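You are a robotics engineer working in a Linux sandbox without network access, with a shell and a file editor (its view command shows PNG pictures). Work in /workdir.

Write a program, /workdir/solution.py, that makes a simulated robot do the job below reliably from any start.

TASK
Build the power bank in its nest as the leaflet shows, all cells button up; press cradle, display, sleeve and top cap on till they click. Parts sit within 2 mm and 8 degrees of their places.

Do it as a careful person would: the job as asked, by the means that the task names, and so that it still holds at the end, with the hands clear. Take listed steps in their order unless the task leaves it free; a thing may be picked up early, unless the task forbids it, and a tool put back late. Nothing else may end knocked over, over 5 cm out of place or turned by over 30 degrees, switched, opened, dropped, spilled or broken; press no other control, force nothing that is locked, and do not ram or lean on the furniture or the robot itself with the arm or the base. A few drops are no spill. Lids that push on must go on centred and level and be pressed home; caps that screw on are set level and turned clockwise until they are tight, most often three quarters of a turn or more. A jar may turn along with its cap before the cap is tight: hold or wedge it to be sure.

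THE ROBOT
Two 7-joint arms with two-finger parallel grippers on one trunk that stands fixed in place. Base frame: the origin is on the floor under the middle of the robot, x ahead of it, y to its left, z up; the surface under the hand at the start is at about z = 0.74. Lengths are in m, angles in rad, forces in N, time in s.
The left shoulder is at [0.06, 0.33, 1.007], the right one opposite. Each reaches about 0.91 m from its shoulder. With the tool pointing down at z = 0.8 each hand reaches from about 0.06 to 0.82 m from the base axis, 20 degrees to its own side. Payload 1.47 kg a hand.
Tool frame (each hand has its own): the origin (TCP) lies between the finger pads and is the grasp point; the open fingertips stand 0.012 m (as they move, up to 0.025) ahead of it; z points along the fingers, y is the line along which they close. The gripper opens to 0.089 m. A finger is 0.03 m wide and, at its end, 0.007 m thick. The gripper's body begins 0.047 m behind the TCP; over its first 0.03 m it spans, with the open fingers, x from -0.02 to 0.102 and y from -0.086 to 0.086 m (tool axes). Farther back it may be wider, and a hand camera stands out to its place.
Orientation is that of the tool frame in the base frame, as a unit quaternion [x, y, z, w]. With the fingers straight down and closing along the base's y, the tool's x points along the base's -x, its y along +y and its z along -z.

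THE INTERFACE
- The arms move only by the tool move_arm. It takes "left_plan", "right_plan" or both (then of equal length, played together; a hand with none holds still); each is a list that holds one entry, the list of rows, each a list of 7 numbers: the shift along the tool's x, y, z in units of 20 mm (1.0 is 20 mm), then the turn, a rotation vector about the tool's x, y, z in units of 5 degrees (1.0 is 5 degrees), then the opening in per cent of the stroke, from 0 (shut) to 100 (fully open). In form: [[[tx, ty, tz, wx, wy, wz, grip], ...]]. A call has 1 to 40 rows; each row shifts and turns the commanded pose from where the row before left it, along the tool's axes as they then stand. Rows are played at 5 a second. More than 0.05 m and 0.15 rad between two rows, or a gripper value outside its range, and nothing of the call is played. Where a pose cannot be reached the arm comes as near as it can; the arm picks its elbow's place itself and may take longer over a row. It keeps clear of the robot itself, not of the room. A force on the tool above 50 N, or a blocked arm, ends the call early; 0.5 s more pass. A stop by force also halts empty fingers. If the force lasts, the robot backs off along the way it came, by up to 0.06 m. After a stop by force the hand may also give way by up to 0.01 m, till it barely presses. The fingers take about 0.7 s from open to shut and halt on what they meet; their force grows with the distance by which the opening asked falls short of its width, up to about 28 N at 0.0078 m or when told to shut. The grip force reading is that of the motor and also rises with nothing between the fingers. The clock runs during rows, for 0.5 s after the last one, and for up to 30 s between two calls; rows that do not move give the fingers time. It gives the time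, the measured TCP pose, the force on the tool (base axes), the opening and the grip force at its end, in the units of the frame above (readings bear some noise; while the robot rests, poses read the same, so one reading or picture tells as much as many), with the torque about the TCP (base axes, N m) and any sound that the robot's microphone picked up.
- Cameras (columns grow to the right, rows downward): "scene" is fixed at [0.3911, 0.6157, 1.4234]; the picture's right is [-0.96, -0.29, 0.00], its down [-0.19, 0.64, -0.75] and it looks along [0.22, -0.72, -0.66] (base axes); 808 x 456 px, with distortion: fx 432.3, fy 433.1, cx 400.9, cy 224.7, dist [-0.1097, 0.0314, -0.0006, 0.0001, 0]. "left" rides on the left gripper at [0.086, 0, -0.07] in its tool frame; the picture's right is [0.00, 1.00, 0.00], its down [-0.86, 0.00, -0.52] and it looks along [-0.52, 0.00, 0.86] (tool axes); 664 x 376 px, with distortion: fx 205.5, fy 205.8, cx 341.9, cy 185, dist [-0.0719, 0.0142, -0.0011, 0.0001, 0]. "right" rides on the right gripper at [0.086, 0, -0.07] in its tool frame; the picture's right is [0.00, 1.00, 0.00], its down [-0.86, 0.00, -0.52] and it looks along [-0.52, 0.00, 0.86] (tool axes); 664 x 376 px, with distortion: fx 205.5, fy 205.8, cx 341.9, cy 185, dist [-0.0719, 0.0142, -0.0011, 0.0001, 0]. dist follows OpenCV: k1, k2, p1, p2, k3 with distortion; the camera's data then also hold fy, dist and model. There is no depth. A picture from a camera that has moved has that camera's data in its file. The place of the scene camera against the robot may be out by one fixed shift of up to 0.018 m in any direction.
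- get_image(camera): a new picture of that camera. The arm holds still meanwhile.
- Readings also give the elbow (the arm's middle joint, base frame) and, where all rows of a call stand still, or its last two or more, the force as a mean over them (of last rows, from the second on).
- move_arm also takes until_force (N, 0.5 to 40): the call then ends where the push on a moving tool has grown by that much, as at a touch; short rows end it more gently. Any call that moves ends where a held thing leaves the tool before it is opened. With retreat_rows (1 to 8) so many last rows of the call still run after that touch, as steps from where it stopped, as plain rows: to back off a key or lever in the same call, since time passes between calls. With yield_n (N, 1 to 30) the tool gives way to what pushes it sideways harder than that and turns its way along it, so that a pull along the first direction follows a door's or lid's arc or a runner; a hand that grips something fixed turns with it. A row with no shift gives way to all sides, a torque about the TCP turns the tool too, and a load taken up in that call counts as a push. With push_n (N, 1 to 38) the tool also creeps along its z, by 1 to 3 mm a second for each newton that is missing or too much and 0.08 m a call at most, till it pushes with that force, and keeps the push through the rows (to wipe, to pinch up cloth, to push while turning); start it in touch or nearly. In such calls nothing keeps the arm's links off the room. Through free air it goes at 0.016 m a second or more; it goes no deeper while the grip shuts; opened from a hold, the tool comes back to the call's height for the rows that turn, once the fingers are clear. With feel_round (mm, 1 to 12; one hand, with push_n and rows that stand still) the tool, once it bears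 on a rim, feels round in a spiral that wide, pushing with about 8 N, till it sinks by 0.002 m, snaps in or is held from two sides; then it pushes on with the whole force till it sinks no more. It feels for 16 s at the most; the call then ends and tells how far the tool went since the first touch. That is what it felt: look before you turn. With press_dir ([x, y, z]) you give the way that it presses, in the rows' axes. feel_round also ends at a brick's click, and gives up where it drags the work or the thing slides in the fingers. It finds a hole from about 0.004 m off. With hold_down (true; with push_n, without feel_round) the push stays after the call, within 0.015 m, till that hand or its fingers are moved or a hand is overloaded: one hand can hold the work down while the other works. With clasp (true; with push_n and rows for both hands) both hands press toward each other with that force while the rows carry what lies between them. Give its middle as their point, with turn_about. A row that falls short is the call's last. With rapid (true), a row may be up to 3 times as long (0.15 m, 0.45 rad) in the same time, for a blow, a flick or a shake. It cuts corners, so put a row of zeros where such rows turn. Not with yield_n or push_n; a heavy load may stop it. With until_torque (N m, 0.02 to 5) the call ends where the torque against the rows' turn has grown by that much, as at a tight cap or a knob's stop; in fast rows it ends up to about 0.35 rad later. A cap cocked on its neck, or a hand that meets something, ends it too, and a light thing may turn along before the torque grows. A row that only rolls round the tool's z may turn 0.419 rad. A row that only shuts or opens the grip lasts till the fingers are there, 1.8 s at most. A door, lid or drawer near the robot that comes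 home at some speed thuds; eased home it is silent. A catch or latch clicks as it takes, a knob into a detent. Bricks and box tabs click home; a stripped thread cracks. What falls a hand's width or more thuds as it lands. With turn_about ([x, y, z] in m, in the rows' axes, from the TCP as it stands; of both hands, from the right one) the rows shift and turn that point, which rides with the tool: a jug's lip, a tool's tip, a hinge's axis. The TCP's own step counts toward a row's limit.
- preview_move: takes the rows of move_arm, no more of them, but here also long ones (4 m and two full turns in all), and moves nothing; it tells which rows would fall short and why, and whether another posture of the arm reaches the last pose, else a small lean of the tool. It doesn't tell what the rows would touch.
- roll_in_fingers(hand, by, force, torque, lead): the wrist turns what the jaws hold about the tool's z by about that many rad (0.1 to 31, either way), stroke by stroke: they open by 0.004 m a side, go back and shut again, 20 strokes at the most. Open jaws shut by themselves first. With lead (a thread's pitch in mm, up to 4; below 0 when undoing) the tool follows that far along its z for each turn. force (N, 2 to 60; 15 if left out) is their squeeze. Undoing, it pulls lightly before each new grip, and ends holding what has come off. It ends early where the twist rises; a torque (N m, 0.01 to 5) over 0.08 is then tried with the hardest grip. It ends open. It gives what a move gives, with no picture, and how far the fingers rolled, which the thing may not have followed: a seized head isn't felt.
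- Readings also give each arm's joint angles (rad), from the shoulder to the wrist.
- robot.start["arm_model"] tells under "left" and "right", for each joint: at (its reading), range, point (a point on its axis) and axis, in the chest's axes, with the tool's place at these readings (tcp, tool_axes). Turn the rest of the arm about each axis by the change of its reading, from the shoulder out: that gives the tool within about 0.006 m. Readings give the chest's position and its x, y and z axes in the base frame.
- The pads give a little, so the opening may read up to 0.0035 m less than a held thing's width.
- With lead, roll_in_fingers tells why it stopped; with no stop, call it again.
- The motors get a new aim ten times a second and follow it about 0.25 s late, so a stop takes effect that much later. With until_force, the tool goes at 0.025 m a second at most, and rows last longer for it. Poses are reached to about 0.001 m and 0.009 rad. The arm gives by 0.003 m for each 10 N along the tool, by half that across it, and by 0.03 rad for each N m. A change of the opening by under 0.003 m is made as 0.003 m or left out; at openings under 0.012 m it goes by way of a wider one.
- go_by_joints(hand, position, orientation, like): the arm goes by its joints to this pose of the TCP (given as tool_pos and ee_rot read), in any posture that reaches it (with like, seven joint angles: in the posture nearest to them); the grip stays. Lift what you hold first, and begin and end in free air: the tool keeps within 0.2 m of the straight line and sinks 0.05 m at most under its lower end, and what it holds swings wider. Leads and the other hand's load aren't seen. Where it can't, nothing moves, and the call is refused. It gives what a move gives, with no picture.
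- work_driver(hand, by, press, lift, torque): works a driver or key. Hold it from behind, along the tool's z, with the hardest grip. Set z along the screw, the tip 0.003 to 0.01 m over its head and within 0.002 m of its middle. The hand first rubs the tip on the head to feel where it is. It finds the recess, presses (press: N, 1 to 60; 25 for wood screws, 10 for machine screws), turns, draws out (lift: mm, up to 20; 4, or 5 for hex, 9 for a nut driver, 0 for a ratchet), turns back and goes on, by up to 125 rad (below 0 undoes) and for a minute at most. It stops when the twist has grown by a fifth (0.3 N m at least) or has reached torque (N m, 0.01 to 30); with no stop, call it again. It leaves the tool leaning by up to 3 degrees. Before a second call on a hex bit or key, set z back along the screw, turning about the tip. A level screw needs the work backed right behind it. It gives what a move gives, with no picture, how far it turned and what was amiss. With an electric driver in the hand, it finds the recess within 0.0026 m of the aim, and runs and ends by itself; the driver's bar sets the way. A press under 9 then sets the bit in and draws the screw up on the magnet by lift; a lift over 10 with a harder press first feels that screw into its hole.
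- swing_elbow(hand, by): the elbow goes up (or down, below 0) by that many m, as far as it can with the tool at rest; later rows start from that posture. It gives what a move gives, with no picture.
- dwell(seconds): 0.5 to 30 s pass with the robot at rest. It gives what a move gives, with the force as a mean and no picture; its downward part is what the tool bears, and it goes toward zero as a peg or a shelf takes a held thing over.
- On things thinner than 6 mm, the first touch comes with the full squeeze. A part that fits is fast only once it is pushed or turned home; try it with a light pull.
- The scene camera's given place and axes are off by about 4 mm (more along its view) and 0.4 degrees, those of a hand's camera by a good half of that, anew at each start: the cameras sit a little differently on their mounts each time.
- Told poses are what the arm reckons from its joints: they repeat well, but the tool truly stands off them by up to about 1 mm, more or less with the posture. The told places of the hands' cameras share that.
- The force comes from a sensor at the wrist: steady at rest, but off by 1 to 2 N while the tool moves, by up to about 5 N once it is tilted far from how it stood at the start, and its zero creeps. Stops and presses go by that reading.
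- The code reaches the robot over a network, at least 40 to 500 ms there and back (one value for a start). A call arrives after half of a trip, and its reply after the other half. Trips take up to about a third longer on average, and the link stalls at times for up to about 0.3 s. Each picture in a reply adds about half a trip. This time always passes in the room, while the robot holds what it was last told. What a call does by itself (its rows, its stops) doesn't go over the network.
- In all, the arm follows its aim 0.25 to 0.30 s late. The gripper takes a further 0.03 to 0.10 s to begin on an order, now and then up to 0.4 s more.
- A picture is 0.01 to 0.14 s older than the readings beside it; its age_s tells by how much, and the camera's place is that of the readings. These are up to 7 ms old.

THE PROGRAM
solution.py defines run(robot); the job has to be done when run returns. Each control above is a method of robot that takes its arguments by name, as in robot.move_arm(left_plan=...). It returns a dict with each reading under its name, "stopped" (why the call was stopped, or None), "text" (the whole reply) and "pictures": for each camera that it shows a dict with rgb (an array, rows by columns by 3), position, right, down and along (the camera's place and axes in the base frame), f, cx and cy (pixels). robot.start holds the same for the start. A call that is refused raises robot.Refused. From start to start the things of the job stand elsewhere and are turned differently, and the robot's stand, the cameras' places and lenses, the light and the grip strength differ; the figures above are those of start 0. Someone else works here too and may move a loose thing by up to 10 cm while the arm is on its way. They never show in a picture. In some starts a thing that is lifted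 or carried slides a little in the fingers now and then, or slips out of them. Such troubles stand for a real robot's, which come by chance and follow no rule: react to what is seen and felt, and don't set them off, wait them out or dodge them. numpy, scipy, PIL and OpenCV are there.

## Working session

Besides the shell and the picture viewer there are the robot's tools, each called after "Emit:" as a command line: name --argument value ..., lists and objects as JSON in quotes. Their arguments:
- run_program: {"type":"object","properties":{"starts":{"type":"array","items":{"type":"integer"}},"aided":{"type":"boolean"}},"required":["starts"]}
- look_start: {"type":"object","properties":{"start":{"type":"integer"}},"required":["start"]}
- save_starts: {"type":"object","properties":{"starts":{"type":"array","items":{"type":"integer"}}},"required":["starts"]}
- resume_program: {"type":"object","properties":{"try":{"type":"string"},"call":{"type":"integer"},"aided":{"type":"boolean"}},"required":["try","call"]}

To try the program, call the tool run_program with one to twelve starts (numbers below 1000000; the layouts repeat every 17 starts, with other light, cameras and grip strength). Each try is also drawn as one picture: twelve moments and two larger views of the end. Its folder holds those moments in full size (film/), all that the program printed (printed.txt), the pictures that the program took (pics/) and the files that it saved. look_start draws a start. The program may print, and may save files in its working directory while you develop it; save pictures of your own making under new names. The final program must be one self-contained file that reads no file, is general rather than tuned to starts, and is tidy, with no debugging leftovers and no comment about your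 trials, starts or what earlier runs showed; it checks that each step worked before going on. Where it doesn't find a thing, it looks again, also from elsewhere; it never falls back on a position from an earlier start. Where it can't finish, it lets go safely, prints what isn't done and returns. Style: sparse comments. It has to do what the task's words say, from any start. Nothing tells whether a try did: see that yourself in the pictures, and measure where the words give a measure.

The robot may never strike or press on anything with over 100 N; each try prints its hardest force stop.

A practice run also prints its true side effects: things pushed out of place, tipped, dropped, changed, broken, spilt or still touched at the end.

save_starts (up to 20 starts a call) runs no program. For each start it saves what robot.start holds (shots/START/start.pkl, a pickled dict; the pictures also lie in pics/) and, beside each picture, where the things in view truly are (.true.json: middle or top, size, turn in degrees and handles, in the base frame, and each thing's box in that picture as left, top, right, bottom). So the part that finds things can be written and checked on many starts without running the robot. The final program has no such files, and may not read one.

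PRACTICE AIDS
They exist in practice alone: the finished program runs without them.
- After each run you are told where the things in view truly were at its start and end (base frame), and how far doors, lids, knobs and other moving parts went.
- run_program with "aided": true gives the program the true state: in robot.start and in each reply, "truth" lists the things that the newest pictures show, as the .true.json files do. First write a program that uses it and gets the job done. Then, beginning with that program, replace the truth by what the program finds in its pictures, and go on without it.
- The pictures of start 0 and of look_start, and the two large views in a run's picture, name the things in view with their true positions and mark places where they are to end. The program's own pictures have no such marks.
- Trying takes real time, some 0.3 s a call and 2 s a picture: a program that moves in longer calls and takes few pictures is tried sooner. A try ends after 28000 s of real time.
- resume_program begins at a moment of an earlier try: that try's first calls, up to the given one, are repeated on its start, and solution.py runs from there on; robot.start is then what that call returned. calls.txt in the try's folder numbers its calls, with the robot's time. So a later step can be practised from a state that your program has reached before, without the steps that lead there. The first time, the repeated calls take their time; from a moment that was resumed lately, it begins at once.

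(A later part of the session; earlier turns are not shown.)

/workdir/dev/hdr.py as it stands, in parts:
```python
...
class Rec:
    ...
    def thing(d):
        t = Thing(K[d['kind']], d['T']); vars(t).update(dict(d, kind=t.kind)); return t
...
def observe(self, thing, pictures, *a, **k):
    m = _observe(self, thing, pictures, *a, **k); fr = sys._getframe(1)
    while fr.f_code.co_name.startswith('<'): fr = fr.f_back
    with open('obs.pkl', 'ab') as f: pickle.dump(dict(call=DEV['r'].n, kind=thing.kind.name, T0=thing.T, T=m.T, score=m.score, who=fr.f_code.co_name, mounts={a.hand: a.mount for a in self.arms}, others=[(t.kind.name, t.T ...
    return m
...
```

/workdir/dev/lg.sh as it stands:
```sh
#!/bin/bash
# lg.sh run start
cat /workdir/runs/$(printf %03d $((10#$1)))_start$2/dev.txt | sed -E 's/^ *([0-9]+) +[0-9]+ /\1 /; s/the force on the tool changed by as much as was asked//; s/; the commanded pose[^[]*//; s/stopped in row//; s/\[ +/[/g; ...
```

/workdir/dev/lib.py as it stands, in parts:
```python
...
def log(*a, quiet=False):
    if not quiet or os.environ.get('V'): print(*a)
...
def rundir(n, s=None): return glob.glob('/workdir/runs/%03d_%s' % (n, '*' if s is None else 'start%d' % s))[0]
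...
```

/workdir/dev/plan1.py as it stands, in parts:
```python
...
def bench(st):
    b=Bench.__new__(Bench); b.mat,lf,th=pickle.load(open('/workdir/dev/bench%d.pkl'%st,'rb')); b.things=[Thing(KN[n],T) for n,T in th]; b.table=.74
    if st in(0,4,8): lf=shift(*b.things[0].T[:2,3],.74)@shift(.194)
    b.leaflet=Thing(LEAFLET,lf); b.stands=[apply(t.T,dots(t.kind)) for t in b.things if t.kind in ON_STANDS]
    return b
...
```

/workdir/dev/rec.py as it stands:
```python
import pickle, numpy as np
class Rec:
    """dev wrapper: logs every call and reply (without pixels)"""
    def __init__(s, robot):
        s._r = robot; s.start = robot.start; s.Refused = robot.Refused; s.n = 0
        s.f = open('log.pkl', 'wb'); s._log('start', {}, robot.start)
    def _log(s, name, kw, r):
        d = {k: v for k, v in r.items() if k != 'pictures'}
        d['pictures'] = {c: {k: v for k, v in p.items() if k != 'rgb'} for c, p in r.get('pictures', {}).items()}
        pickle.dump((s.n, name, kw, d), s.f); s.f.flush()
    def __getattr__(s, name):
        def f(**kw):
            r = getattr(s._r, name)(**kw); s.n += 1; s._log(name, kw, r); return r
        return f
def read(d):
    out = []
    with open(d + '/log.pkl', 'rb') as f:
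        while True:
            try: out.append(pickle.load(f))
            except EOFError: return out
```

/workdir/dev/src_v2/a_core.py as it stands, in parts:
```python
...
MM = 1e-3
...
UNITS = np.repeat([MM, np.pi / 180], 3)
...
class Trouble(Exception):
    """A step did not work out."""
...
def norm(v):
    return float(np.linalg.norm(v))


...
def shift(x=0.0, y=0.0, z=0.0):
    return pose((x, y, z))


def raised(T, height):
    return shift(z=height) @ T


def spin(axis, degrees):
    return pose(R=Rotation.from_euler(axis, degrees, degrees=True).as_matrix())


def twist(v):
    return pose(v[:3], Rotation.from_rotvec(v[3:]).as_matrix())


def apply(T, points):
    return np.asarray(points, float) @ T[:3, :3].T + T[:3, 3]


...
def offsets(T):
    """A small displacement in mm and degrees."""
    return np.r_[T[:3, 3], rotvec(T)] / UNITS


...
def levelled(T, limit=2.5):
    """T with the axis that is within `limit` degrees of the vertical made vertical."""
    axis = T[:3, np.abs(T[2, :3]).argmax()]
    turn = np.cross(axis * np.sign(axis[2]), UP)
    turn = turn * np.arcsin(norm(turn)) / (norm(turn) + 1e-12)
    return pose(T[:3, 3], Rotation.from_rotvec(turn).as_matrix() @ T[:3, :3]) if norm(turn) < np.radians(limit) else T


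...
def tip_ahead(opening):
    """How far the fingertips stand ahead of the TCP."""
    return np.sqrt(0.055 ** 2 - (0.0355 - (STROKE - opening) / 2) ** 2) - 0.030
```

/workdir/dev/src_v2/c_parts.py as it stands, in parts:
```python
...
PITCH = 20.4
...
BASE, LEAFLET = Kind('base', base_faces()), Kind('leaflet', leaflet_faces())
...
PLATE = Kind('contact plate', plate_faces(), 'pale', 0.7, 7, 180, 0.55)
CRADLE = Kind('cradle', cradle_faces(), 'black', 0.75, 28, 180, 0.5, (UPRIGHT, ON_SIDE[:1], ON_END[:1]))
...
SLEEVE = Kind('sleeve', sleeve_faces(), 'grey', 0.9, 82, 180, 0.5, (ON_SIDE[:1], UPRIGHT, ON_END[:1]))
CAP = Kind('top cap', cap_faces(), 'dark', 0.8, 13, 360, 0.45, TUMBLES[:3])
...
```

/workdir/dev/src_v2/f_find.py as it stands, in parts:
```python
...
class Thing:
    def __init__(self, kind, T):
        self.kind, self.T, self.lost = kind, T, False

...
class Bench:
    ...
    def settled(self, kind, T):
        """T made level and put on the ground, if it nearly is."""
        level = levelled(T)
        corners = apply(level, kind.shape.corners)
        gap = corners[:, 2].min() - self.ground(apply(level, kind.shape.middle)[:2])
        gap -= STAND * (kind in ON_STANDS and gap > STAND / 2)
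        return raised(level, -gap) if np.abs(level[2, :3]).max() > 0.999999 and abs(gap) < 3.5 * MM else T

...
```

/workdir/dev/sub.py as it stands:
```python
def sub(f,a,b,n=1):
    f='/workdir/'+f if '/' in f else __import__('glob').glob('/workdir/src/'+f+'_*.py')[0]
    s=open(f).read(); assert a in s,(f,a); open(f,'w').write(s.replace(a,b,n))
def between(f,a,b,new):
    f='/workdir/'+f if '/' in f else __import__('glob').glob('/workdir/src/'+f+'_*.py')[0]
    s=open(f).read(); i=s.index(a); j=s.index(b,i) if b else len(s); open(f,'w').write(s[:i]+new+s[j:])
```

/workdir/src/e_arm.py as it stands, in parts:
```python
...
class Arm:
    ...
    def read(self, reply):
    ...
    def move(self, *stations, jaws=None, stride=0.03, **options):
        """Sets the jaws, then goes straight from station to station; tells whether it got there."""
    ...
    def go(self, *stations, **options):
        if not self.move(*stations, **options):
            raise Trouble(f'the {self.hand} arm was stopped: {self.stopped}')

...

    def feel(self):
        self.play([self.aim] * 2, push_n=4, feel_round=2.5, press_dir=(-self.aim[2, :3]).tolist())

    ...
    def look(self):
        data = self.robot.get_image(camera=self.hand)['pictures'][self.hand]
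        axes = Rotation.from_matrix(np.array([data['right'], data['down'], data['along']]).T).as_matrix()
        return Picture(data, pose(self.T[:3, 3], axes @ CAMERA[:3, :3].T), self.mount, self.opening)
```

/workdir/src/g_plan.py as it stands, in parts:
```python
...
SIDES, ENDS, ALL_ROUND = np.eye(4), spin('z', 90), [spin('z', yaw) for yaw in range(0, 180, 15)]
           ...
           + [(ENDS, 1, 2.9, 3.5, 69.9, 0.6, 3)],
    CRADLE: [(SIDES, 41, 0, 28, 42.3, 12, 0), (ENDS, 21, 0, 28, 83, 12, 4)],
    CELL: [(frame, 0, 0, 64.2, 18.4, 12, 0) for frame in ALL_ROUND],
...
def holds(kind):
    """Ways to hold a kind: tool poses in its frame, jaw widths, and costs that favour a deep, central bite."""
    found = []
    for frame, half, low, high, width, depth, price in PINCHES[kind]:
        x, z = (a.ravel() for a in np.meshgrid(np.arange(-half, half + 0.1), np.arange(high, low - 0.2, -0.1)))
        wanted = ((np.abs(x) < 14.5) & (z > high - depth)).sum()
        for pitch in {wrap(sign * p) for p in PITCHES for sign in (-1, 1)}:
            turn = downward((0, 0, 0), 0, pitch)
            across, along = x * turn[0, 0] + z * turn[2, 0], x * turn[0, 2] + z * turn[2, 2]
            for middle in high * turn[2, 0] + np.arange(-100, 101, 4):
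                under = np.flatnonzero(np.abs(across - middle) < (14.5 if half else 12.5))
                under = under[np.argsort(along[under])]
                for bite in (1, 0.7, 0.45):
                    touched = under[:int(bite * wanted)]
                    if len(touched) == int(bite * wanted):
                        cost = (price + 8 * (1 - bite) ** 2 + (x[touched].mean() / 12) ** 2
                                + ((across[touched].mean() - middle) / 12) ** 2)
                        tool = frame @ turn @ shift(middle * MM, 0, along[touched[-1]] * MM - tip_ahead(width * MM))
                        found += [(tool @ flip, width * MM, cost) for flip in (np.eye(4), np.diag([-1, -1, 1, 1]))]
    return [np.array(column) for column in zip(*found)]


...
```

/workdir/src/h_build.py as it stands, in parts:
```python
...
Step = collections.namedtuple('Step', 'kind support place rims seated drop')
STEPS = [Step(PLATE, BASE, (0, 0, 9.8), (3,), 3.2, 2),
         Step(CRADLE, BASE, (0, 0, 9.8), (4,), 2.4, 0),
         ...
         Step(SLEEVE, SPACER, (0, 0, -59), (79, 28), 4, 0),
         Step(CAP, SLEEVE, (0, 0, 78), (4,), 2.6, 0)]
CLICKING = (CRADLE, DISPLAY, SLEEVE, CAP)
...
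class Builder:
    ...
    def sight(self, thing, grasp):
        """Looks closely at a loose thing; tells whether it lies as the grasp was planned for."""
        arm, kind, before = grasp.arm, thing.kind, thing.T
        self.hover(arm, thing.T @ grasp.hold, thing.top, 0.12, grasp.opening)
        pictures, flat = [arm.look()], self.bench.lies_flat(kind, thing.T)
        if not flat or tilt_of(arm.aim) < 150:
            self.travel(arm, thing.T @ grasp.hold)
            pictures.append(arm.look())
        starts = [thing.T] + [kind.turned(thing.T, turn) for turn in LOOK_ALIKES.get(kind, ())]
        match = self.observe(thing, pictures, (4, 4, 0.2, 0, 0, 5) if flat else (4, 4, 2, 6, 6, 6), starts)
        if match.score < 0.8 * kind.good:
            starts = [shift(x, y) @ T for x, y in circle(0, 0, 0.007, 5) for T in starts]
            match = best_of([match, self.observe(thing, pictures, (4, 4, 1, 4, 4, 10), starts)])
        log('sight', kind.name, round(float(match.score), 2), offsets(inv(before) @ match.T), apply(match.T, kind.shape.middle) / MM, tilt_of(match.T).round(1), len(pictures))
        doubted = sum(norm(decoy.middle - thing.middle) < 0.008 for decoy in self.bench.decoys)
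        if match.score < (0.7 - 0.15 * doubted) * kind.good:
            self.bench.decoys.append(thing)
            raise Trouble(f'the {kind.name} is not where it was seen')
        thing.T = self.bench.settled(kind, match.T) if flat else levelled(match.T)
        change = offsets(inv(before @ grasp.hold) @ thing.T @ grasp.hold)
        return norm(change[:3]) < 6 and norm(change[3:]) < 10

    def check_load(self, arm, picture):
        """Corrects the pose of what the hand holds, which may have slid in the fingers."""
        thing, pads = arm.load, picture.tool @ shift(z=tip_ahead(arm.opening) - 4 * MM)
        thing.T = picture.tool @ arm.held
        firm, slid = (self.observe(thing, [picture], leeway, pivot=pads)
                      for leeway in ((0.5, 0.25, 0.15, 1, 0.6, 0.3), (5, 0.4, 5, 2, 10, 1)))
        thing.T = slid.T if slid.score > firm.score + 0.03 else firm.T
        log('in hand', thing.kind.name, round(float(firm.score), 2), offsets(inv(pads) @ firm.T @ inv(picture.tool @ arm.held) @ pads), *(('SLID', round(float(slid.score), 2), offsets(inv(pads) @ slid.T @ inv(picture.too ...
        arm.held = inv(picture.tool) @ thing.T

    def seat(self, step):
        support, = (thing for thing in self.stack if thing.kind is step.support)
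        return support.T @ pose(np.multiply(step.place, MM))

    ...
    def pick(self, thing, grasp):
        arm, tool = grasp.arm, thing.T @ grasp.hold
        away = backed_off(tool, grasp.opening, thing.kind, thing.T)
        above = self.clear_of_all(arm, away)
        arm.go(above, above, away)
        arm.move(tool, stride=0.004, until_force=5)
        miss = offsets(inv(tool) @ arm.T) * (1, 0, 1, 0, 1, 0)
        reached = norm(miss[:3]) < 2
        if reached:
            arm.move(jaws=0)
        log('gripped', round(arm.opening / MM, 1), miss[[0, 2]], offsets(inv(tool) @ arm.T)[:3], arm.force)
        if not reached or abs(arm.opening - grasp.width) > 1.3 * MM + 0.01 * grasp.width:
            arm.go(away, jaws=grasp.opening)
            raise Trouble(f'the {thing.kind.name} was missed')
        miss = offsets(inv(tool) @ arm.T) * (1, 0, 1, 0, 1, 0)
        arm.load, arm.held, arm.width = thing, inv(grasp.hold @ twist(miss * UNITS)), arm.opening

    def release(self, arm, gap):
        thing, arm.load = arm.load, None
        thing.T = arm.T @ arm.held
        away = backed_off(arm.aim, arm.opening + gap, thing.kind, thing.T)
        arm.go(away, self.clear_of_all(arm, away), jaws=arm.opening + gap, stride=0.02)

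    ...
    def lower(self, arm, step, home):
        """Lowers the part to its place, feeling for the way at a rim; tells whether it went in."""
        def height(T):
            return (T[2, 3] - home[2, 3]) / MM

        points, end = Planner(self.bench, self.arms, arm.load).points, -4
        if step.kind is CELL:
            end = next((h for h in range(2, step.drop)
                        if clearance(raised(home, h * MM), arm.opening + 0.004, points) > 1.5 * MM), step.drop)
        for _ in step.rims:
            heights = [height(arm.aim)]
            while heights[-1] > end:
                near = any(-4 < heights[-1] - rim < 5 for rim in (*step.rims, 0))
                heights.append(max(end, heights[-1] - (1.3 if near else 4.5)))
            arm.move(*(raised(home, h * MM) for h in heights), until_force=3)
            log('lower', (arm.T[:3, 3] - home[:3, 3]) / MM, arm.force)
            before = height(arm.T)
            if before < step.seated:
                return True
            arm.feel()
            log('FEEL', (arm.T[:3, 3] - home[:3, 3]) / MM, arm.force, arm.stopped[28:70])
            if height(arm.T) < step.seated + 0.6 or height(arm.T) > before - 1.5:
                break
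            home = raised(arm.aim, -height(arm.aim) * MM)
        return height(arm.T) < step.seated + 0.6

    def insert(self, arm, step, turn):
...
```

```bash
cd /workdir && cat dev/slips.py dev/exp1.py; diff dev/src_v2/g_plan.py src/g_plan.py; for s in 4 6 11; do W=170 dev/lg.sh 16 $s | head -40; done
```

```text
import sys; sys.path.insert(0,'/workdir/dev')
from lib import *
KN={k.name:k for k in (*KINDS,BASE)}
NM={'contact plate':PLATE,'lithium cell':CELL,'cell spacer':SPACER,'contact bar':BAR,'charging board':BOARD,'power button cap':BUTTON,'cell cradle':CRADLE,'charge display':DISPLAY,'metal sleeve':SLEEVE,'top cap':CAP}
def rawobs(d):
    out=[]
    if not os.path.exists(d+'/obs.pkl'): return out
    with open(d+'/obs.pkl','rb') as f:
        while True:
            try: out.append(pickle.load(f))
            except EOFError: return out
def toolof(r,h): return pose(r[h+'_tool_pos'],Rotation.from_quat(r[h+'_ee_rot']).as_matrix())
def held_cases(n,s):
    d=rundir(n,s); L={c:(nm,kw,r) for c,nm,kw,r in read(d)}; last=None; seen=set(); held=None; grip=-1
    for o in rawobs(d):
        if o['who']!='check_load' or o['call'] in seen: continue
        c=o['call']; seen.add(c); h=L[c][1]['camera']; k=KN[o['kind']]
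        j=max(i for i in L if i<c and h+'_tool_pos' in L[i][2]); tool=toolof(L[j][2],h)
        tool=pose(tool[:3,3],told(L[c][2]['pictures'][h])[:3,:3]@CAMERA[:3,:3].T)
        g=max([i for i in L if i<c and L[i][0]=='move_arm' and h+'_plan' in L[i][1] and L[i][1][h+'_plan'][0][-1][6]>0],default=0)
        first=g!=grip
        if first: grip=g; held=inv(tool)@o['T0']
        touched=any('until_force' in L[i][1] for i in range(g+2,c) if i in L)
        T0=tool@held; mid=apply(T0,k.shape.middle)
        t=[t for t in L[c][2].get('truth',[]) if NM.get(t['name']) is k and norm(t['centre']-mid)<.03]
        t=min(t,key=lambda t:norm(t['centre']-mid)) if t else None
        yield dict(o=o,call=c,kind=k,hand=h,tool=tool,T0=T0,t=t,touched=touched,first=first,d=None if t is None else tool[:3,:3].T@(t['centre']-mid)/MM,w=L[j][2][h+'_opening'])
if __name__=='__main__':
  for s in sys.argv[2:]:
    print('==',s); n=0
    for x in held_cases(int(sys.argv[1]),int(s)):
        t,k=x['t'],x['kind']; n+=1
        if t and not x['touched']:
            dy=wrap(t['yaw']-yaw_of(x['T0']),180) if k.period else 0; dt=t['tilt']-tilt_of(x['T0'])
            if norm(x['d'])>1.8 or abs(dt)>1.2 or abs(dy)>1.2 or k is BAR: print(x['call'],k.name,'true',x['d'].round(1),'tilt',t['tilt'],tilt_of(x['T0']).round(1),'dyaw',round(dy,1))
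    print(n)
def build(self):
    self.get_ready(); log.save(self)
    arm = self.arms[0]; plate, = self.bench.all(PLATE)
    def touch(tool, name, by=3):
        arm.move(raised(tool, -by * MM), stride=1.2 * MM, until_force=2); log('touch', name, (arm.T[:3, 3] - tool[:3, 3]) / MM, arm.force, arm.opening)
    for w in (0.018, 0.036):
        tool = downward(self.nest.T[:3, 3] + (0.0098 + tip_ahead(w)) * UP, 270)
        self.travel(arm, tool, w); arm.go(raised(tool, 0.004)); touch(tool, 'base')
    def see(hold):
        self.hover(arm, plate.T @ hold, plate.top, 0.12); m = self.observe(plate, [arm.look()], (4, 4, 1, 1, 1, 5)); plate.T = self.bench.settled(PLATE, m.T); log('see', m.score, plate.T[:3, 3] / MM, tilt_of(plate.T))
    def pinch(width, z, name, steps, up=0):
        opening = width + 0.005; hold = downward((0, 0, z * MM + tip_ahead(opening)))
        if (plate.T @ hold)[1, 0] < 0: hold = hold @ spin('z', 180)
        see(hold); tool = plate.T @ hold; above = self.clear_of_all(arm, tool)
        arm.go(above, above, raised(tool, 0.005), jaws=opening); touch(tool, name)
        if up: arm.move(raised(arm.aim, up * MM))
        for d in steps:
            arm.move(jaws=width + d * MM); log('   close', d, round(arm.opening / MM, 1), (arm.T[:3, 3] - tool[:3, 3]) / MM, arm.force, arm.stopped)
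        held = inv(arm.T) @ plate.T
        arm.move(raised(arm.aim, 0.006), stride=0.003); DEV['r'].dwell(seconds=5); arm.move(arm.aim); ok = arm.opening > width - 0.0012
        log('   lifted', round(arm.opening / MM, 1), arm.stopped, ok)
        if ok: arm.load, arm.held, arm.width = plate, held, arm.opening
        else: arm.go(above, jaws=opening)
        return ok
    def back():
        arm.move(raised(arm.aim, -0.005), stride=0.003); T = plate.T; self.release(arm, 0.006); plate.T = T
    if pinch(0.0291, 1.2, 'pads on stand', (1.5, -2)): back()
    if pinch(0.0384, -0.5, 'edges on stand', (1.5, -2, -9)):
        pl = Planner(self.bench, [arm], plate); goal = next(T for T in pl.free_places(spin('z', yaw_of(plate.T))) if abs(wrap(yaw_of(T) - yaw_of(plate.T))) < 1 and T[1, 3] > -0.1)
        self.set_down(arm, goal)
        for a in ((0.0291, 1.2, 'pads', (1.5, -2)), (0.0291, 1.2, 'pads hard', (1.5, -2, -9)), (0.0384, 0, 'edges', (1.5, -2)), (0.0384, 0, 'edges pressed', (1.5, -2), -4), (0.0291, 1.2, 'pads fast', (-9,))):
            if pinch(*a): back()
        if pinch(0.0291, 1.2, 'pads', (1.5, -2), -2):
            self.insert(arm, STEPS[0]._replace(seated=1.2), spin('z', 180 * (abs(wrap(yaw_of(plate.T) - yaw_of(self.nest.T))) > 90))); self.release(arm, 0.004); self.inspect(arm, STEPS[0], plate)
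Builder.build = build
10c10,11
<     PLATE: [(SIDES, 39, -0.7, 3, 38.4, 3.7, 0), (ENDS, 19, -0.7, 3, 79, 3.7, 3)],
---
>     PLATE: [(shift(x * PITCH * MM), 1, 2.9, 3.5, 29.1, 0.6, 4 * abs(x)) for x in (-1, 0, 1)]
>            + [(ENDS, 1, 2.9, 3.5, 69.9, 0.6, 3)],
15,17c16,18
<     BOARD: [(SIDES, 38, -2.5, 1.7, 36.8, 4.2, 0), (shift(-0.026), 7, 4, 11.8, 22.7, 7, 9)],
<     DISPLAY: [(SIDES, 12, 0, 9.5, 14, 5.5, 0), (ENDS, 7, 0, 9.5, 24, 5.5, 0.2)],
<     BUTTON: [(frame, 0, 0, 10, 8.7, 6, 0) for frame in ALL_ROUND],
---
>     BOARD: [(SIDES, 38, -4, 1.7, 36.8, 5.7, 0), (shift(-0.026), 7, 4, 11.8, 22.7, 7, 9)],
>     DISPLAY: [(SIDES, 12, 0, 9.5, 14, 6, 0), (ENDS, 7, 0, 9.5, 24, 6, 0.2)],
>     BUTTON: [(frame, 0, 0, 10, 8.7, 6.5, 0) for frame in ALL_ROUND],
34 nest right [619.53 -84.24 745.93] -90.03
42 nest left [619.92 -84.22 744.73] -90.09
42 == STEP 0 contact plate cpu 26
45 touch base [-0.12 0.02 0.37] [0. 0. 0.2] 0.0176
48 touch base [0.28 0.12 0.53] [0. 0.1 0.1] 0.0356
50 see 0.7304263 [544.03 45.77 753.93] 0.0
52 touch pads on stand [0.57 -0.89 0.48] [0.1 -0.1 1.4] 0.034
53 close 1.5 30.8 [0.57 -0.79 0.78] [0.4 -0.8 1.9] 
54 close -2 24.4 [0.57 -0.39 2.08] [-0.8 0.2 5.] 
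57 lifted 26.7 False
60 see 0.72223365 [544.67 46.15 753.93] 1.2074182697257333e-06
62 touch edges on stand [-0.16 0.13 -3.02] [0. -0.1 -0.2] 0.044
63 close 1.5 40.0 [-0.16 0.13 -3.02] [-0.1 0.2 -0.1] 
64 close -2 38.4 [-0.26 0.13 -2.92] [-0.1 0.1 -0.1] 
65 close -9 38.4 [-0.26 0.13 -2.92] [0. 0.2 -0.2] 
68 lifted 38.4 True
68 Traceback (most recent call last):
 File "solution.py", line 1592, in run
 action()
 ~~~~~~^^
 File "solution.py", line 1684, in build
 pl = Planner(self.bench, [arm], plate); goal = next(T for T in pl.free_places(spin('z', yaw_of(plate.T))) if abs(wrap(yaw_of(T) - yaw_of(plate.T))) < 1 and T[1, 3] > -0.
 ~~~~^^^^^^^^^^^^^^^^^^^^^^^^^^^^^^^^^^^^^^^^^^^^^^^^^^^^^^^^^^^^^^^^^^^^^^^^^^^^^^^^^^^^^^^^^^^^^^^^^^^^^^^^^^^^^^^^^^^^^^^^
StopIteration

68 Traceback (most recent call last):
 File "solution.py", line 1592, in run
 action()
 ~~~~~~^^
 File "solution.py", line 1456, in put_aside
 self.set_down(arm, min(places, key=lambda T: min(planner.strain(arm, T, hold), 100)
 ~~~~~~~~~~~~~^^^^^^^^^^^^^^^^^^^^^^^^^^^^^^^^^^^^^^^^^^^^^^^^^^^^^^^^^^^^^^^^^^^^^^
 + min(planner.crowding(raised(T, 4 * MM), hold, arm.width + 0.006, MM), 50)))
 ^^^^^^^^^^^^^^^^^^^^^^^^^^^^^^^^^^^^^^^^^^^^^^^^^^^^^^^^^^^^^^^^^^^^^^^^^^^^^
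 File "solution.py", line 1443, in set_down
 self.travel(arm, goal @ inv(arm.held))
 ~~~~~~~~~~~^^^^^^^^^^^^^^^^^^^^^^^^^^^
 File "solution.py", line 1224, in travel
 self.fly(arm, tool, jaws)
 ~~~~~~~~^^^^^^^^^^^^^^^^^
34 nest right [569.49 65.13 745.41] -89.87
42 nest left [570.6 65.49 747.17] -89.88
42 == STEP 0 contact plate cpu 27
45 touch base [0. 0.11 0.23] [0.3 -0.4 0.3] 0.0176
48 touch base [0.7 0.21 0.49] [-0.2 -0.5 0.3] 0.0356
50 see 0.711622 [493.99 195.05 753.41] 0.0
52 touch pads on stand [0.2 -0.6 0.94] [0.6 -0.1 -0.1] 0.0304
53 close 1.5 31.2 [0. 0.1 0.14] [0.8 -1. 1.7] 
54 close -2 27.2 [0.6 0.6 1.74] [0.5 -0.3 4.3] 
57 lifted 27.2 False
60 see 0.72857416 [493.91 194.98 753.41] 0.0
62 touch edges on stand [0.08 0.07 -3.26] [0. -0.4 0.] 0.0432
63 close 1.5 40.0 [0.08 0.07 -3.36] [0. -0.4 0.2] 
64 close -2 38.4 [0.08 0.07 -3.26] [-0.2 -0.3 0.5] 
65 close -9 38.4 [0.18 0.07 -3.36] [-0.5 0.2 2.7] 
68 lifted 38.4 True
72 in hand contact plate 0.43 [0.25 0.06 0.04 -0.22 0.2 0.08]
74 set down [-0.51 -0.15 -4.95] [0.6 -0.4 0.1]
77 see 0.7456628 [491.5 -84. 745.41] 8.537736462515939e-07
79 touch pads [0.19 -0.36 0.24] [0.5 -0.1 0.5] 0.0344
80 close 1.5 30.4 [0.29 -0.36 0.54] [0.5 -0.1 0.9] 
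81 close -2 27.2 [-0.31 -0.76 0.74] [0.3 -0.3 1.5] 
84 lifted 27.2 False
87 see 0.76030016 [491.74 -83.67 745.41] 8.537736462515939e-07
89 touch pads hard [0.15 -0.28 0.34] [0.5 -0.5 0.2] 0.0344
90 close 1.5 30.4 [0.25 -0.28 0.64] [0.5 -0.6 0.4] 
91 close -2 27.6 [-0.05 0.22 0.94] [0.7 -0.2 0.9] 
92 close -9 19.6 [0.65 -0.38 2.74] [0. 0. 4.] 
95 lifted 20.0 False
98 see 0.75345445 [492.05 -84.15 745.41] 0.0
100 touch edges [0.54 -0.4 0.24] [0.3 -0.4 -0.2] 0.044
101 close 1.5 40.0 [0.44 -0.6 0.64] [-0.2 -0.4 0.9] 
102 close -2 35.2 [0.24 -0.1 2.44] [-1. 0.5 3.7] 
105 lifted 34.8 False
108 see 0.74928415 [492.63 -84.2 745.41] 0.0
110 touch edges pressed [0.06 -0.56 0.34] [0.6 -0.2 0.] 0.044
112 close 1.5 38.0 [-0.04 -0.66 0.94] [-2. 0.5 7.2] 
113 close -2 36.4 [0.96 -1.56 1.84] [1.1 -0.4 1.6] 2 (left hand): the held thing left the tool
116 lifted 36.4 False
119 see 0.7564957 [492.87 -84.2 745.41] 0.0
34 nest right [570.41 -35.18 746.77] -90.07
42 nest left [570.26 -35.01 746.2] -90.1
42 == STEP 0 contact plate cpu 27
45 touch base [0.24 0.11 0.3] [0.2 0.3 1.2] 0.0176
48 touch base [0.04 0.21 0.45] [-0.1 0.4 0.6] 0.0356
50 see 0.7153839 [495.1 95.06 754.77] 0.0
52 touch pads on stand [0.15 -0.13 0.8] [-0.3 0.5 3.1] 0.028
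53 close 1.5 30.8 [0.25 -0.13 0.5] [0.4 0.4 2.4] 
54 close -2 27.2 [-0.15 0.27 1.] [1.4 0.5 3.] 
57 lifted 26.8 False
60 see 0.7164487 [494.73 95.25 754.77] 0.0
62 touch edges on stand [-0.28 -0.12 -3.59] [0. 0. 0.2] 0.044
63 close 1.5 40.0 [-0.08 -0.12 -3.49] [0. 0. 0.2] 
64 close -2 38.4 [-0.08 -0.12 -3.39] [0. 0. 0.3] 
65 close -9 38.4 [0.02 -0.12 -3.39] [0. 0. 0.2] 
68 lifted 38.4 True
72 in hand contact plate 0.46 [-0.17 -0.06 -0. 0.7 -0.12 -0.09]
74 set down [-0.26 0.31 -5.2] [0.3 0.1 0.3]
77 see 0.6957723 [681.65 165.03 746.77] 8.537736462515939e-07
79 touch pads [-0. -0.2 0.1] [0.2 0.2 0.6] 0.034
80 close 1.5 30.4 [0.3 -0.3 0.4] [0.8 0.2 1.5] 
81 close -2 27.6 [0.1 -0.4 0.6] [-0.8 0.2 1.7] 
84 lifted 27.2 False
87 see 0.6901725 [681.79 165.01 746.77] 1.2074182697257333e-06
89 touch pads hard [0.46 -0.28 0.3] [0. 0.2 0.8] 0.0344
90 close 1.5 30.4 [0.46 -0.38 0.6] [-0.4 0. 0.9] 
91 close -2 27.2 [0.56 -0.48 0.7] [0. 0.4 1.9] 
92 close -9 20.0 [0.66 -0.48 2.3] [1.1 0. 3.7] 
95 lifted 20.4 False
98 see 0.6963677 [682.59 165.21 746.77] 8.537736462515939e-07
100 touch edges [0.86 -0.27 0.01] [-0.1 -0.1 0.6] 0.0432
101 close 1.5 40.4 [0.76 -0.37 0.41] [-0.4 -0.2 0.9] 
102 close -2 36.4 [1.16 -0.47 1.91] [0.5 0.1 2.6] 
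105 lifted 36.4 False
108 see 0.7000421 [683.04 164.6 746.77] 1.4787793334710982e-06
110 touch edges pressed [1.01 0.04 0.21] [0.4 0.1 0.5] 0.0432
112 close 1.5 40.4 [1.81 -0.46 1.01] [-1.1 1.2 6.5] 
113 close -2 37.2 [0.91 -0.46 1.41] [-3.1 0.9 8.2] 
116 lifted 36.4 False
119 see 0.6966773 [683.12 165.1 746.77] 8.537736462515939e-07
```

```bash
cd /workdir && for d in runs/01[0-5]_*; do echo "== $d: $(grep -c STEP $d/dev.txt) steps; last: $(grep STEP $d/dev.txt | tail -1 | tr -s ' ')"; grep -E "TROUBLE|heard: (thud|cl[au])" $d/dev.txt | tr -s ' ' | cut -c1-100 | head -9; done
```

```text
== runs/010_start2: 4 steps; last:  save(b, i); b.build(STEPS[i])
== runs/011_start0: 11 steps; last:  save(b, i); b.build(STEPS[i])
== runs/011_start1: 17 steps; last:  save(b, i); b.build(STEPS[i])
== runs/011_start5: 16 steps; last:  save(b, i); b.build(STEPS[i])
== runs/011_start6: 12 steps; last:  save(b, i); b.build(STEPS[i])
== runs/012_start5: 3 steps; last:  save(b, i); b.build(STEPS[i])
== runs/013_start5: 6 steps; last:  559 18 ======== STEP 18 end
== runs/014_start3:  steps; last: 
== runs/015_start0: 6 steps; last:  182 345 == STEP 0 contact plate cpu 99
 51 111 TROUBLE the contact plate slipped out of the fingers
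 78 149 TROUBLE the contact plate cannot be taken hold of
 104 197 TROUBLE the contact plate cannot be taken hold of
 130 245 TROUBLE the contact plate cannot be taken hold of
 156 296 TROUBLE the contact plate cannot be taken hold of
 182 345 TROUBLE the contact plate cannot be taken hold of
== runs/015_start1: 21 steps; last:  454 826 == STEP 14 display cpu 95
 203 385 TROUBLE the cell slipped out of the fingers
 324 623 >>> heard: thud
 324 623 TROUBLE the display slipped out of the fingers
 350 657 TROUBLE the display cannot be taken hold of
 376 706 TROUBLE the display cannot be taken hold of
 402 747 TROUBLE the display cannot be taken hold of
 428 788 TROUBLE the display cannot be taken hold of
 454 826 TROUBLE the display cannot be taken hold of
== runs/015_start10: 6 steps; last:  190 334 == STEP 0 contact plate cpu 119
 49 103 TROUBLE the contact plate was missed
 85 162 TROUBLE the contact plate was missed
 112 192 TROUBLE the contact plate cannot be taken hold of
 138 239 TROUBLE the contact plate cannot be taken hold of
 164 287 TROUBLE the contact plate cannot be taken hold of
 190 334 TROUBLE the contact plate cannot be taken hold of
== runs/015_start11: 6 steps; last:  222 415 == STEP 0 contact plate cpu 92
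 49 107 TROUBLE the contact plate was missed
 85 175 TROUBLE the contact plate was missed
 121 242 TROUBLE the contact plate was missed
 158 311 TROUBLE the contact plate was missed
 195 379 TROUBLE the contact plate was missed
 232 444 TROUBLE the contact plate was missed
== runs/015_start2: 18 steps; last:  606 1456 == STEP 12 contact bar cpu 84
 276 612 TROUBLE the contact bar does not go in
 349 818 TROUBLE the contact bar does not go in
 421 1003 TROUBLE the contact bar does not go in
 498 1199 TROUBLE the contact bar does not go in
 573 1404 TROUBLE the contact bar does not go in
 652 1632 TROUBLE the contact bar does not go in
== runs/015_start3: 6 steps; last:  185 386 == STEP 0 contact plate cpu 118
 49 122 TROUBLE the contact plate was missed
 81 185 TROUBLE the contact plate is not where it was seen
 107 222 TROUBLE the contact plate cannot be taken hold of
 133 275 TROUBLE the contact plate cannot be taken hold of
 159 330 TROUBLE the contact plate cannot be taken hold of
 185 386 TROUBLE the contact plate cannot be taken hold of
== runs/015_start4: 0 steps; last: 
 39 82 TROUBLE a pose is out of reach
 76 157 TROUBLE a pose is out of reach
 113 226 TROUBLE a pose is out of reach
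 150 296 TROUBLE a pose is out of reach
 187 370 TROUBLE a pose is out of reach
 224 439 TROUBLE a pose is out of reach
== runs/015_start5: 0 steps; last: 
== runs/015_start6: 6 steps; last:  212 384 == STEP 0 contact plate cpu 96
 49 102 TROUBLE the contact plate was missed
 85 164 TROUBLE the contact plate was missed
 134 255 TROUBLE the contact plate is not home
 160 291 TROUBLE the contact plate cannot be taken hold of
 186 338 TROUBLE the contact plate cannot be taken hold of
 212 384 TROUBLE the contact plate cannot be taken hold of
== runs/015_start7: 22 steps; last:  531 1025 == STEP 14 display cpu 112
 49 106 TROUBLE the contact plate was missed
 292 570 TROUBLE the contact bar does not go in
 401 844 TROUBLE the display cannot be taken hold of
 427 876 TROUBLE the display cannot be taken hold of
 453 912 TROUBLE the display cannot be taken hold of
 479 951 TROUBLE the display cannot be taken hold of
 505 988 TROUBLE the display cannot be taken hold of
 531 1025 TROUBLE the display cannot be taken hold of
== runs/015_start8: 6 steps; last:  284 524 == STEP 0 contact plate cpu 117
 83 159 TROUBLE the contact plate was missed
 149 266 TROUBLE the contact plate was missed
 185 338 TROUBLE the contact plate was missed
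 221 416 TROUBLE the contact plate was missed
 257 485 TROUBLE the contact plate was missed
 293 555 TROUBLE the contact plate was missed
== runs/015_start9: 25 steps; last:  677 1400 == STEP 17 top cap cpu 122
 50 95 TROUBLE the contact plate slipped out of the fingers
 85 153 TROUBLE the contact plate was missed
 121 212 TROUBLE the contact plate was missed
 321 535 TROUBLE the spacer was missed
 405 744 TROUBLE the contact bar does not go in
 482 957 TROUBLE the contact bar does not go ingrep: runs/014_start3/dev.txt: No such file or directory
grep: runs/014_start3/dev.txt: No such file or directory
grep: runs/014_start3/dev.txt: No such file or directory
```

```bash
cd /workdir && timeout 500 python3 dev/slips.py 15 0 1 2 3 4 5 6 7 8 9 10 11 2>&1 | grep -v "contact bar" | head -90
```

```text
== 0
1
== 1
68 cradle true [0.2 0.6 4.7] tilt 0 0.2 dyaw 0.1
173 cell true [-1.9 -0.3 -1.4] tilt 1 0.2 dyaw 0
175 cell true [-1.7 -0.8 -0.1] tilt 3 2.8 dyaw 0
309 charging board true [1.4 0.2 0.2] tilt 3 0.1 dyaw -0.2
28
== 2
101 cell true [-0.  -1.   2.1] tilt 0 0.4 dyaw 0
148 cell true [-0.5 -0.4  2.9] tilt 0 0.5 dyaw 0
78
== 3
0
== 4
0
== 5
0
== 6
126 contact plate true [-0.9  0.6  0. ] tilt 2 0.3 dyaw 0.1
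128 contact plate true [-1.6  0.   1.2] tilt 1 1.3 dyaw 0.1
2
== 7
103 cradle true [ 1.9  0.  -1. ] tilt 0 0.1 dyaw -0.3
187 cell true [-1.8  0.3  0.7] tilt 1 0.1 dyaw 0
249 spacer true [ 1.7  0.1 -0.5] tilt 0 0.2 dyaw -0.2
251 spacer true [ 1.8  0.4 -0. ] tilt 0 0.2 dyaw -0.2
43
== 8
0
== 9
160 contact plate true [-0.9  0.3 -2. ] tilt 4 0.2 dyaw -0.1
162 contact plate true [-1.2  0.2 -1.9] tilt 0 3.5 dyaw 0.3
619 display true [ 0.1 -0.3  0.2] tilt 2 0.2 dyaw -0.9
65
== 10
0
== 11
0
```

```bash
cd /workdir && cat > /tmp/e1.py <<'EOF'
import sys; sys.path.insert(0,'/workdir/dev')
from sub import *
between('g',"    PLATE: [(shift(x * PITCH","    CRADLE: [","    PLATE: [(SIDES, 39, -1.8, 1, 38.4, 2.8, 0), (ENDS, 19, -1.8, 1, 79, 2.8, 3)],\n")
sub('g',"""                        tool = frame @ turn @ shift(middle * MM, 0, along[touched[-1]] * MM - tip_ahead(width * MM))
""","""                        tip = max(along[touched[-1]], along[touched[0]] + 2.7)
                        tool = frame @ turn @ shift(middle * MM, 0, tip * MM - tip_ahead(width * MM))
""")
sub('h',"Step(PLATE, BASE, (0, 0, 9.8), (3,), 3.2, 2)","Step(PLATE, BASE, (0, 0, 9.8), (3.5,), 3.05, 2.8)")
sub('h',"Step(CAP, SLEEVE, (0, 0, 78), (4,), 2.6, 0)","Step(CAP, SLEEVE, (0, 0, 78), (4,), 3, 0)")
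sub('h',"step.seated + 0.6","step.seated + 0.3",2)
between('h',"        thing, pads = arm.load, picture.tool","    def seat(",'''        thing, tool = arm.load, picture.tool
        plumb = spin('y', np.degrees(np.arctan2(-tool[2, 0], -tool[2, 2])))
        thing.T, pads = tool @ arm.held, tool @ shift(z=tip_ahead(arm.opening) - 4 * MM) @ plumb
        matches = [self.observe(thing, [picture], (0.5, 0.25, sink, 1, pitch, 0.3), pivot=pads)
                   for sink, pitch in ((0.15, 0.6), (5, 0.6), (5, 8))]
        chosen = np.argmax([match.score - 0.025 * i for i, match in enumerate(matches)])
        log('in hand', thing.kind.name, np.array([m.score for m in matches]), 'SLID' * int(chosen), offsets(inv(pads) @ matches[chosen].T @ inv(thing.T) @ pads))
        thing.T = matches[chosen].T
        arm.held = inv(tool) @ thing.T

''')
between('h',"        arm.go(above, above, away)\n        arm.move(tool, stride","    def release(",'''        arm.go(above, above, away)
        match = self.observe(thing, [arm.look()], (2, 2, 0.2, 0.5, 0.5, 3))
        log('last look', round(float(match.score), 2), offsets(inv(thing.T) @ match.T))
        if match.score < 0.45 * thing.score or norm(apply(match.T, thing.kind.shape.middle) - thing.middle) > 3 * MM:
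            raise Trouble(f'the {thing.kind.name} has moved')
        if arm.move(tool, stride=0.004, until_force=5):
            arm.trim(tool[2, 3])
        reached = norm(offsets(inv(tool) @ arm.T)[[0, 2]]) < 2
        if reached:
            arm.move(jaws=grasp.width - 0.009)
        log('gripped', round(arm.opening / MM, 1), offsets(inv(tool) @ arm.T)[:3], arm.force)
        if not reached or abs(arm.opening - grasp.width) > 1.3 * MM + 0.01 * grasp.width:
            arm.go(away, jaws=grasp.opening)
            raise Trouble(f'the {thing.kind.name} was missed')
        miss = offsets(inv(tool) @ arm.T) * (1, 0, 1, 0, 1, 0)
        arm.load, arm.held, arm.width = thing, inv(grasp.hold @ twist(miss * UNITS)), arm.opening

''')
sub('e',"    def feel(self):",'''    def trim(self, height):
        """Corrects the small error with which a height was reached."""
        for _ in range(3):
            if 0.3 * MM < abs(height - self.T[2, 3]) < 2 * MM:
                self.move(raised(self.aim, 0.7 * (height - self.T[2, 3])))

    def feel(self):''')
sub('f',"self.kind, self.T, self.lost = kind, T, False","self.kind, self.T, self.lost, self.score = kind, T, False, 0.0")
sub('h',"        thing.T = self.bench.settled(kind, match.T) if flat else levelled(match.T)\n","        thing.T, thing.score = self.bench.settled(kind, match.T) if flat else levelled(match.T), match.score\n")
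EOF
python3 /tmp/e1.py; grep -n "stands" src/*.py; cat dev/lib.py | head -60; cat dev/plan1.py
```

```text
src/f_find.py:133:        self.table, self.things, self.stands, self.decoys = 0.74, [], [], []
src/g_plan.py:147:        room = cKDTree(np.concatenate([self.points] + self.bench.stands)[:, :2]).query(spots)[0] - radius
src/h_build.py:137:        self.bench.stands = [apply(thing.T, dots(kind)) for kind in ON_STANDS for thing in self.bench.all(kind)]
src/h_build.py:205:        """Corrects where the step's support stands, with all that is on it."""
import glob, json, sys, time, pickle, os
os.environ.setdefault('OPENBLAS_NUM_THREADS', '1')
for _f in sorted(glob.glob('/workdir/src/*.py')): exec(compile(open(_f).read(), _f, 'exec'))
def log(*a, quiet=False):
    if not quiet or os.environ.get('V'): print(*a)
np.set_printoptions(precision=3, suppress=True, linewidth=220)
cv2.setNumThreads(1)
from rec import read
def told(p):
    U, _, Vt = np.linalg.svd(np.array([p['right'], p['down'], p['along']]).T)
    return pose(p['position'], U @ Vt)
def rundir(n, s=None): return glob.glob('/workdir/runs/%03d_%s' % (n, '*' if s is None else 'start%d' % s))[0]
def shots(n, s=None):
    """[(call, hand, data, tool pose, reply)] of a logged run"""
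    d = rundir(n, s); L = read(d); fs = [f for f in sorted(glob.glob(d + '/pics/*.png'), key=lambda f: int(os.path.basename(f).split('_')[0]))]
    k = sum(1 for x in L if x[1] == 'get_image'); fs = fs[len(fs) - k:]
    out = []; last = L[0][3]
    for c, name, kw, r in L:
        if 'left_tool_pos' in r: last = r
        if name == 'get_image':
            h = kw['camera']; p = dict(r['pictures'][h]); p['file'] = fs[len(out)]; p['rgb'] = cv2.imread(p['file'])[:, :, ::-1]
            out.append((c, h, p, pose(last[h + '_tool_pos'], Rotation.from_quat(last[h + '_ee_rot']).as_matrix()) if h != 'scene' else None, last))
    return out
def six(T): return np.r_[T[:3, 3] * 1e3, np.degrees(rotvec(T))].round(2)
def overlay(pic, shape, T, size=390, gamma=0.7, margin=6, lines=True):
    w = Window(pic, shape, T, 1.0, margin); z = size / max(w.width, w.height)
    w = Window(pic, shape, T, z, int(margin * z))
    im = (255 * (w.image.clip(0, 255) / 255) ** (gamma / GAMMA)).astype(np.uint8)
    idx, _ = rasterize(apply(w.view @ T, shape.quads), w.focal, w.cx - .5, w.cy - .5, w.width, w.height)
    g = np.r_[shape.group, -1][idx]; e = np.zeros(g.shape, bool); e[:, :-1] |= g[:, 1:] != g[:, :-1]; e[:-1] |= g[1:] != g[:-1]
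    if lines: im[e] = 0.4 * im[e] + 0.6 * np.array([255, 0, 255])
    out = np.zeros((size, size, 3), np.uint8); im = im[:size, :size]; out[:im.shape[0], :im.shape[1]] = im
    return out
def sheet(ims, f='/tmp/a.png', cols=4):
    ims = list(ims)
    while len(ims) % cols: ims.append(ims[0] * 0)
    cv2.imwrite(f, np.vstack([np.hstack(ims[i:i + cols]) for i in range(0, len(ims), cols)])[:, :, ::-1])
def tune(fn, obs, names, iters=6, leeway=(3, 3, 3, 3, 3, 3), fixed={}):
    """fit the dimensions of fn jointly with one pose per picture"""
    import inspect
    P = {k: v.default for k, v in inspect.signature(fn).parameters.items()}; P.update(fixed)
    obs = [[p, T, T] for p, T in obs]
    for it in range(iters):
        sh = Shape(fn(**P)); n = len(sh.shades)
        alts = [[Shape(fn(**{**P, k: P[k] + s * 0.2})) for s in (-1, 1)] for k in names]
        H = np.eye(len(names)) * 3.0; g = np.zeros(len(names)); sc = []
        for o in obs:
            m = fit(sh, o[1], [o[0]], leeway, zooms=(0.5, 1.0) if it == 0 else (1.0,)); o[1] = T = m.T; sc.append(m.score)
            w = Window(o[0], sh, T); r = w.compare(sh, T, False)
            share = w.coverage(w.render(sh, T)[0], n + 2); body = share[..., :n].sum(2) > .5
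            around = (w.valid & ~grow(body, 2)).astype(np.float32)[..., None] + 1e-4
            ground = blur(w.image * around, 2.) / blur(around, 2.); used = w.valid & grow(body, 5); gate = used[..., None].astype(np.float32)
            gain = ((blur(w.image.mean(2), 1.5)[used, None].clip(0) + 1.5) / 255) ** (1 / GAMMA - 1) / GAMMA
            def res(s, T):
                a = blur(w.coverage(w.render(s, T)[0], n + 2), .6); d = (w.image - a[..., :n] @ (255 * (r['colours'] / 255) ** GAMMA) - a[..., n:n + 1] * ground) * gate
                return ((blur(d, .6) - .85 * blur(d, 2.5))[used] * gain).ravel()
            r0 = res(sh, T); wt = 1 / (1 + r0 ** 2 / (9 * np.median(r0 ** 2) + 30))
            J = [(res(b, T) - res(a, T)) / 0.4 for a, b in alts]
            for i in range(6):
                d = np.eye(6)[i] * (0.2e-3 if i < 3 else np.radians(.4))
import sys; sys.path.insert(0,'/workdir/dev')
from st import *
def bench(st):
    b=Bench.__new__(Bench); b.mat,lf,th=pickle.load(open('/workdir/dev/bench%d.pkl'%st,'rb')); b.things=[Thing(KN[n],T) for n,T in th]; b.table=.74
    if st in(0,4,8): lf=shift(*b.things[0].T[:2,3],.74)@shift(.194)
    b.leaflet=Thing(LEAFLET,lf); b.stands=[apply(t.T,dots(t.kind)) for t in b.things if t.kind in ON_STANDS]
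    return b
steps=[(PLATE,0,0,0,2.5),(CRADLE,0,0,0,0)]+[(CELL,x,y,2.8,15) for x,y in SITES]+[(SPACER,0,0,59,0),(BAR,0,10.2,67.8,0),(BAR,0,-10.2,67.8,0),(BOARD,0,0,75.7,0),(DISPLAY,6,0,77.4,0),(BUTTON,28.9,0,77.4,0),(SLEEVE,0,0,0,0),(CAP,0,0,78.1,0)]
if __name__=='__main__':
  for st in map(int,sys.argv[1:]):
    b=bench(st); N=b.things[0].T; done=[]; out=[]; t0=time.time()
    for k,x,y,z,drop in steps:
        seat=N@shift(x*MM,y*MM,(z+9.8)*MM); goals=[seat@spin('z',a) for a in range(0,360,k.period or 45)]
        th=min([t for t in b.all(k) if t not in done],key=lambda t:norm(t.T[:3,3]-N[:3,3])+(tilt_of(t.T)>20))
        for rep in range(4):
            t1=time.time(); P=Planner(b,arms,th); g=P.best(goals,drop*MM) if tilt_of(th.T)<50 else None; tag=''
            if not g: g=P.stand_up(); tag='UP'
            if not g: g=P.lay_down(); tag='LAY'
            if not g: out.append(k.name+' NONE'); break
            if tag or g.cost>3 or time.time()-t1>3: out.append('%s%s:%s%.1f/%d/w%d(%.0fs)'%(tag,k.name.split()[-1],g.arm.hand[0],g.cost,180-tilt_of(th.T@g.hold),g.width/MM,time.time()-t1))
            th.T=g.goal
            if not tag: break
        th.T=seat; done.append(th)
    print(st,'%.0fs'%(time.time()-t0),' '.join(out),flush=True)
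```

```bash
cd /workdir && python3 - <<'EOF'
import sys; sys.path.insert(0,'/workdir/dev')
from st import *
L=read(rundir(15,9))
for c,name,kw,r in L:
    if c in (171,172,193,194,195,371,372): print(c,name,{k:r[k] for k in r if 'grip' in k or 'opening' in k})
L=read(rundir(16,6))
for c,name,kw,r in L:
    if 62<=c<=68: print(c,name,{k:r[k] for k in r if 'left' in k and ('grip' in k or 'opening' in k)})
EOF
```

```text
171 move_arm {'left_opening': 0.0425, 'left_grip_force': 27.6, 'right_opening': 0.0887, 'right_grip_force': 0.2}
172 move_arm {'left_opening': 0.0425, 'left_grip_force': 27.7, 'right_opening': 0.0887, 'right_grip_force': 0.1}
193 move_arm {'left_opening': 0.0465, 'left_grip_force': 0.1, 'right_opening': 0.0183, 'right_grip_force': 28.7}
194 move_arm {'left_opening': 0.0465, 'left_grip_force': 0.0, 'right_opening': 0.0183, 'right_grip_force': 27.8}
195 go_by_joints {'left_opening': 0.0465, 'left_grip_force': 0.0, 'right_opening': 0.0183, 'right_grip_force': 28.5}
371 move_arm {'left_opening': 0.0019, 'left_grip_force': 24.7, 'right_opening': 0.0887, 'right_grip_force': 0.1}
372 move_arm {'left_opening': 0.0019, 'left_grip_force': 24.0, 'right_opening': 0.0887, 'right_grip_force': 0.0}
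62 move_arm {'left_opening': 0.0432, 'left_grip_force': 0.1}
63 move_arm {'left_opening': 0.04, 'left_grip_force': 0.1}
64 move_arm {'left_opening': 0.0384, 'left_grip_force': 17.7}
65 move_arm {'left_opening': 0.0384, 'left_grip_force': 27.1}
66 move_arm {'left_opening': 0.0384, 'left_grip_force': 27.7}
67 dwell {'left_opening': 0.0384, 'left_grip_force': 27.6}
68 move_arm {'left_opening': 0.0384, 'left_grip_force': 27.5}
```

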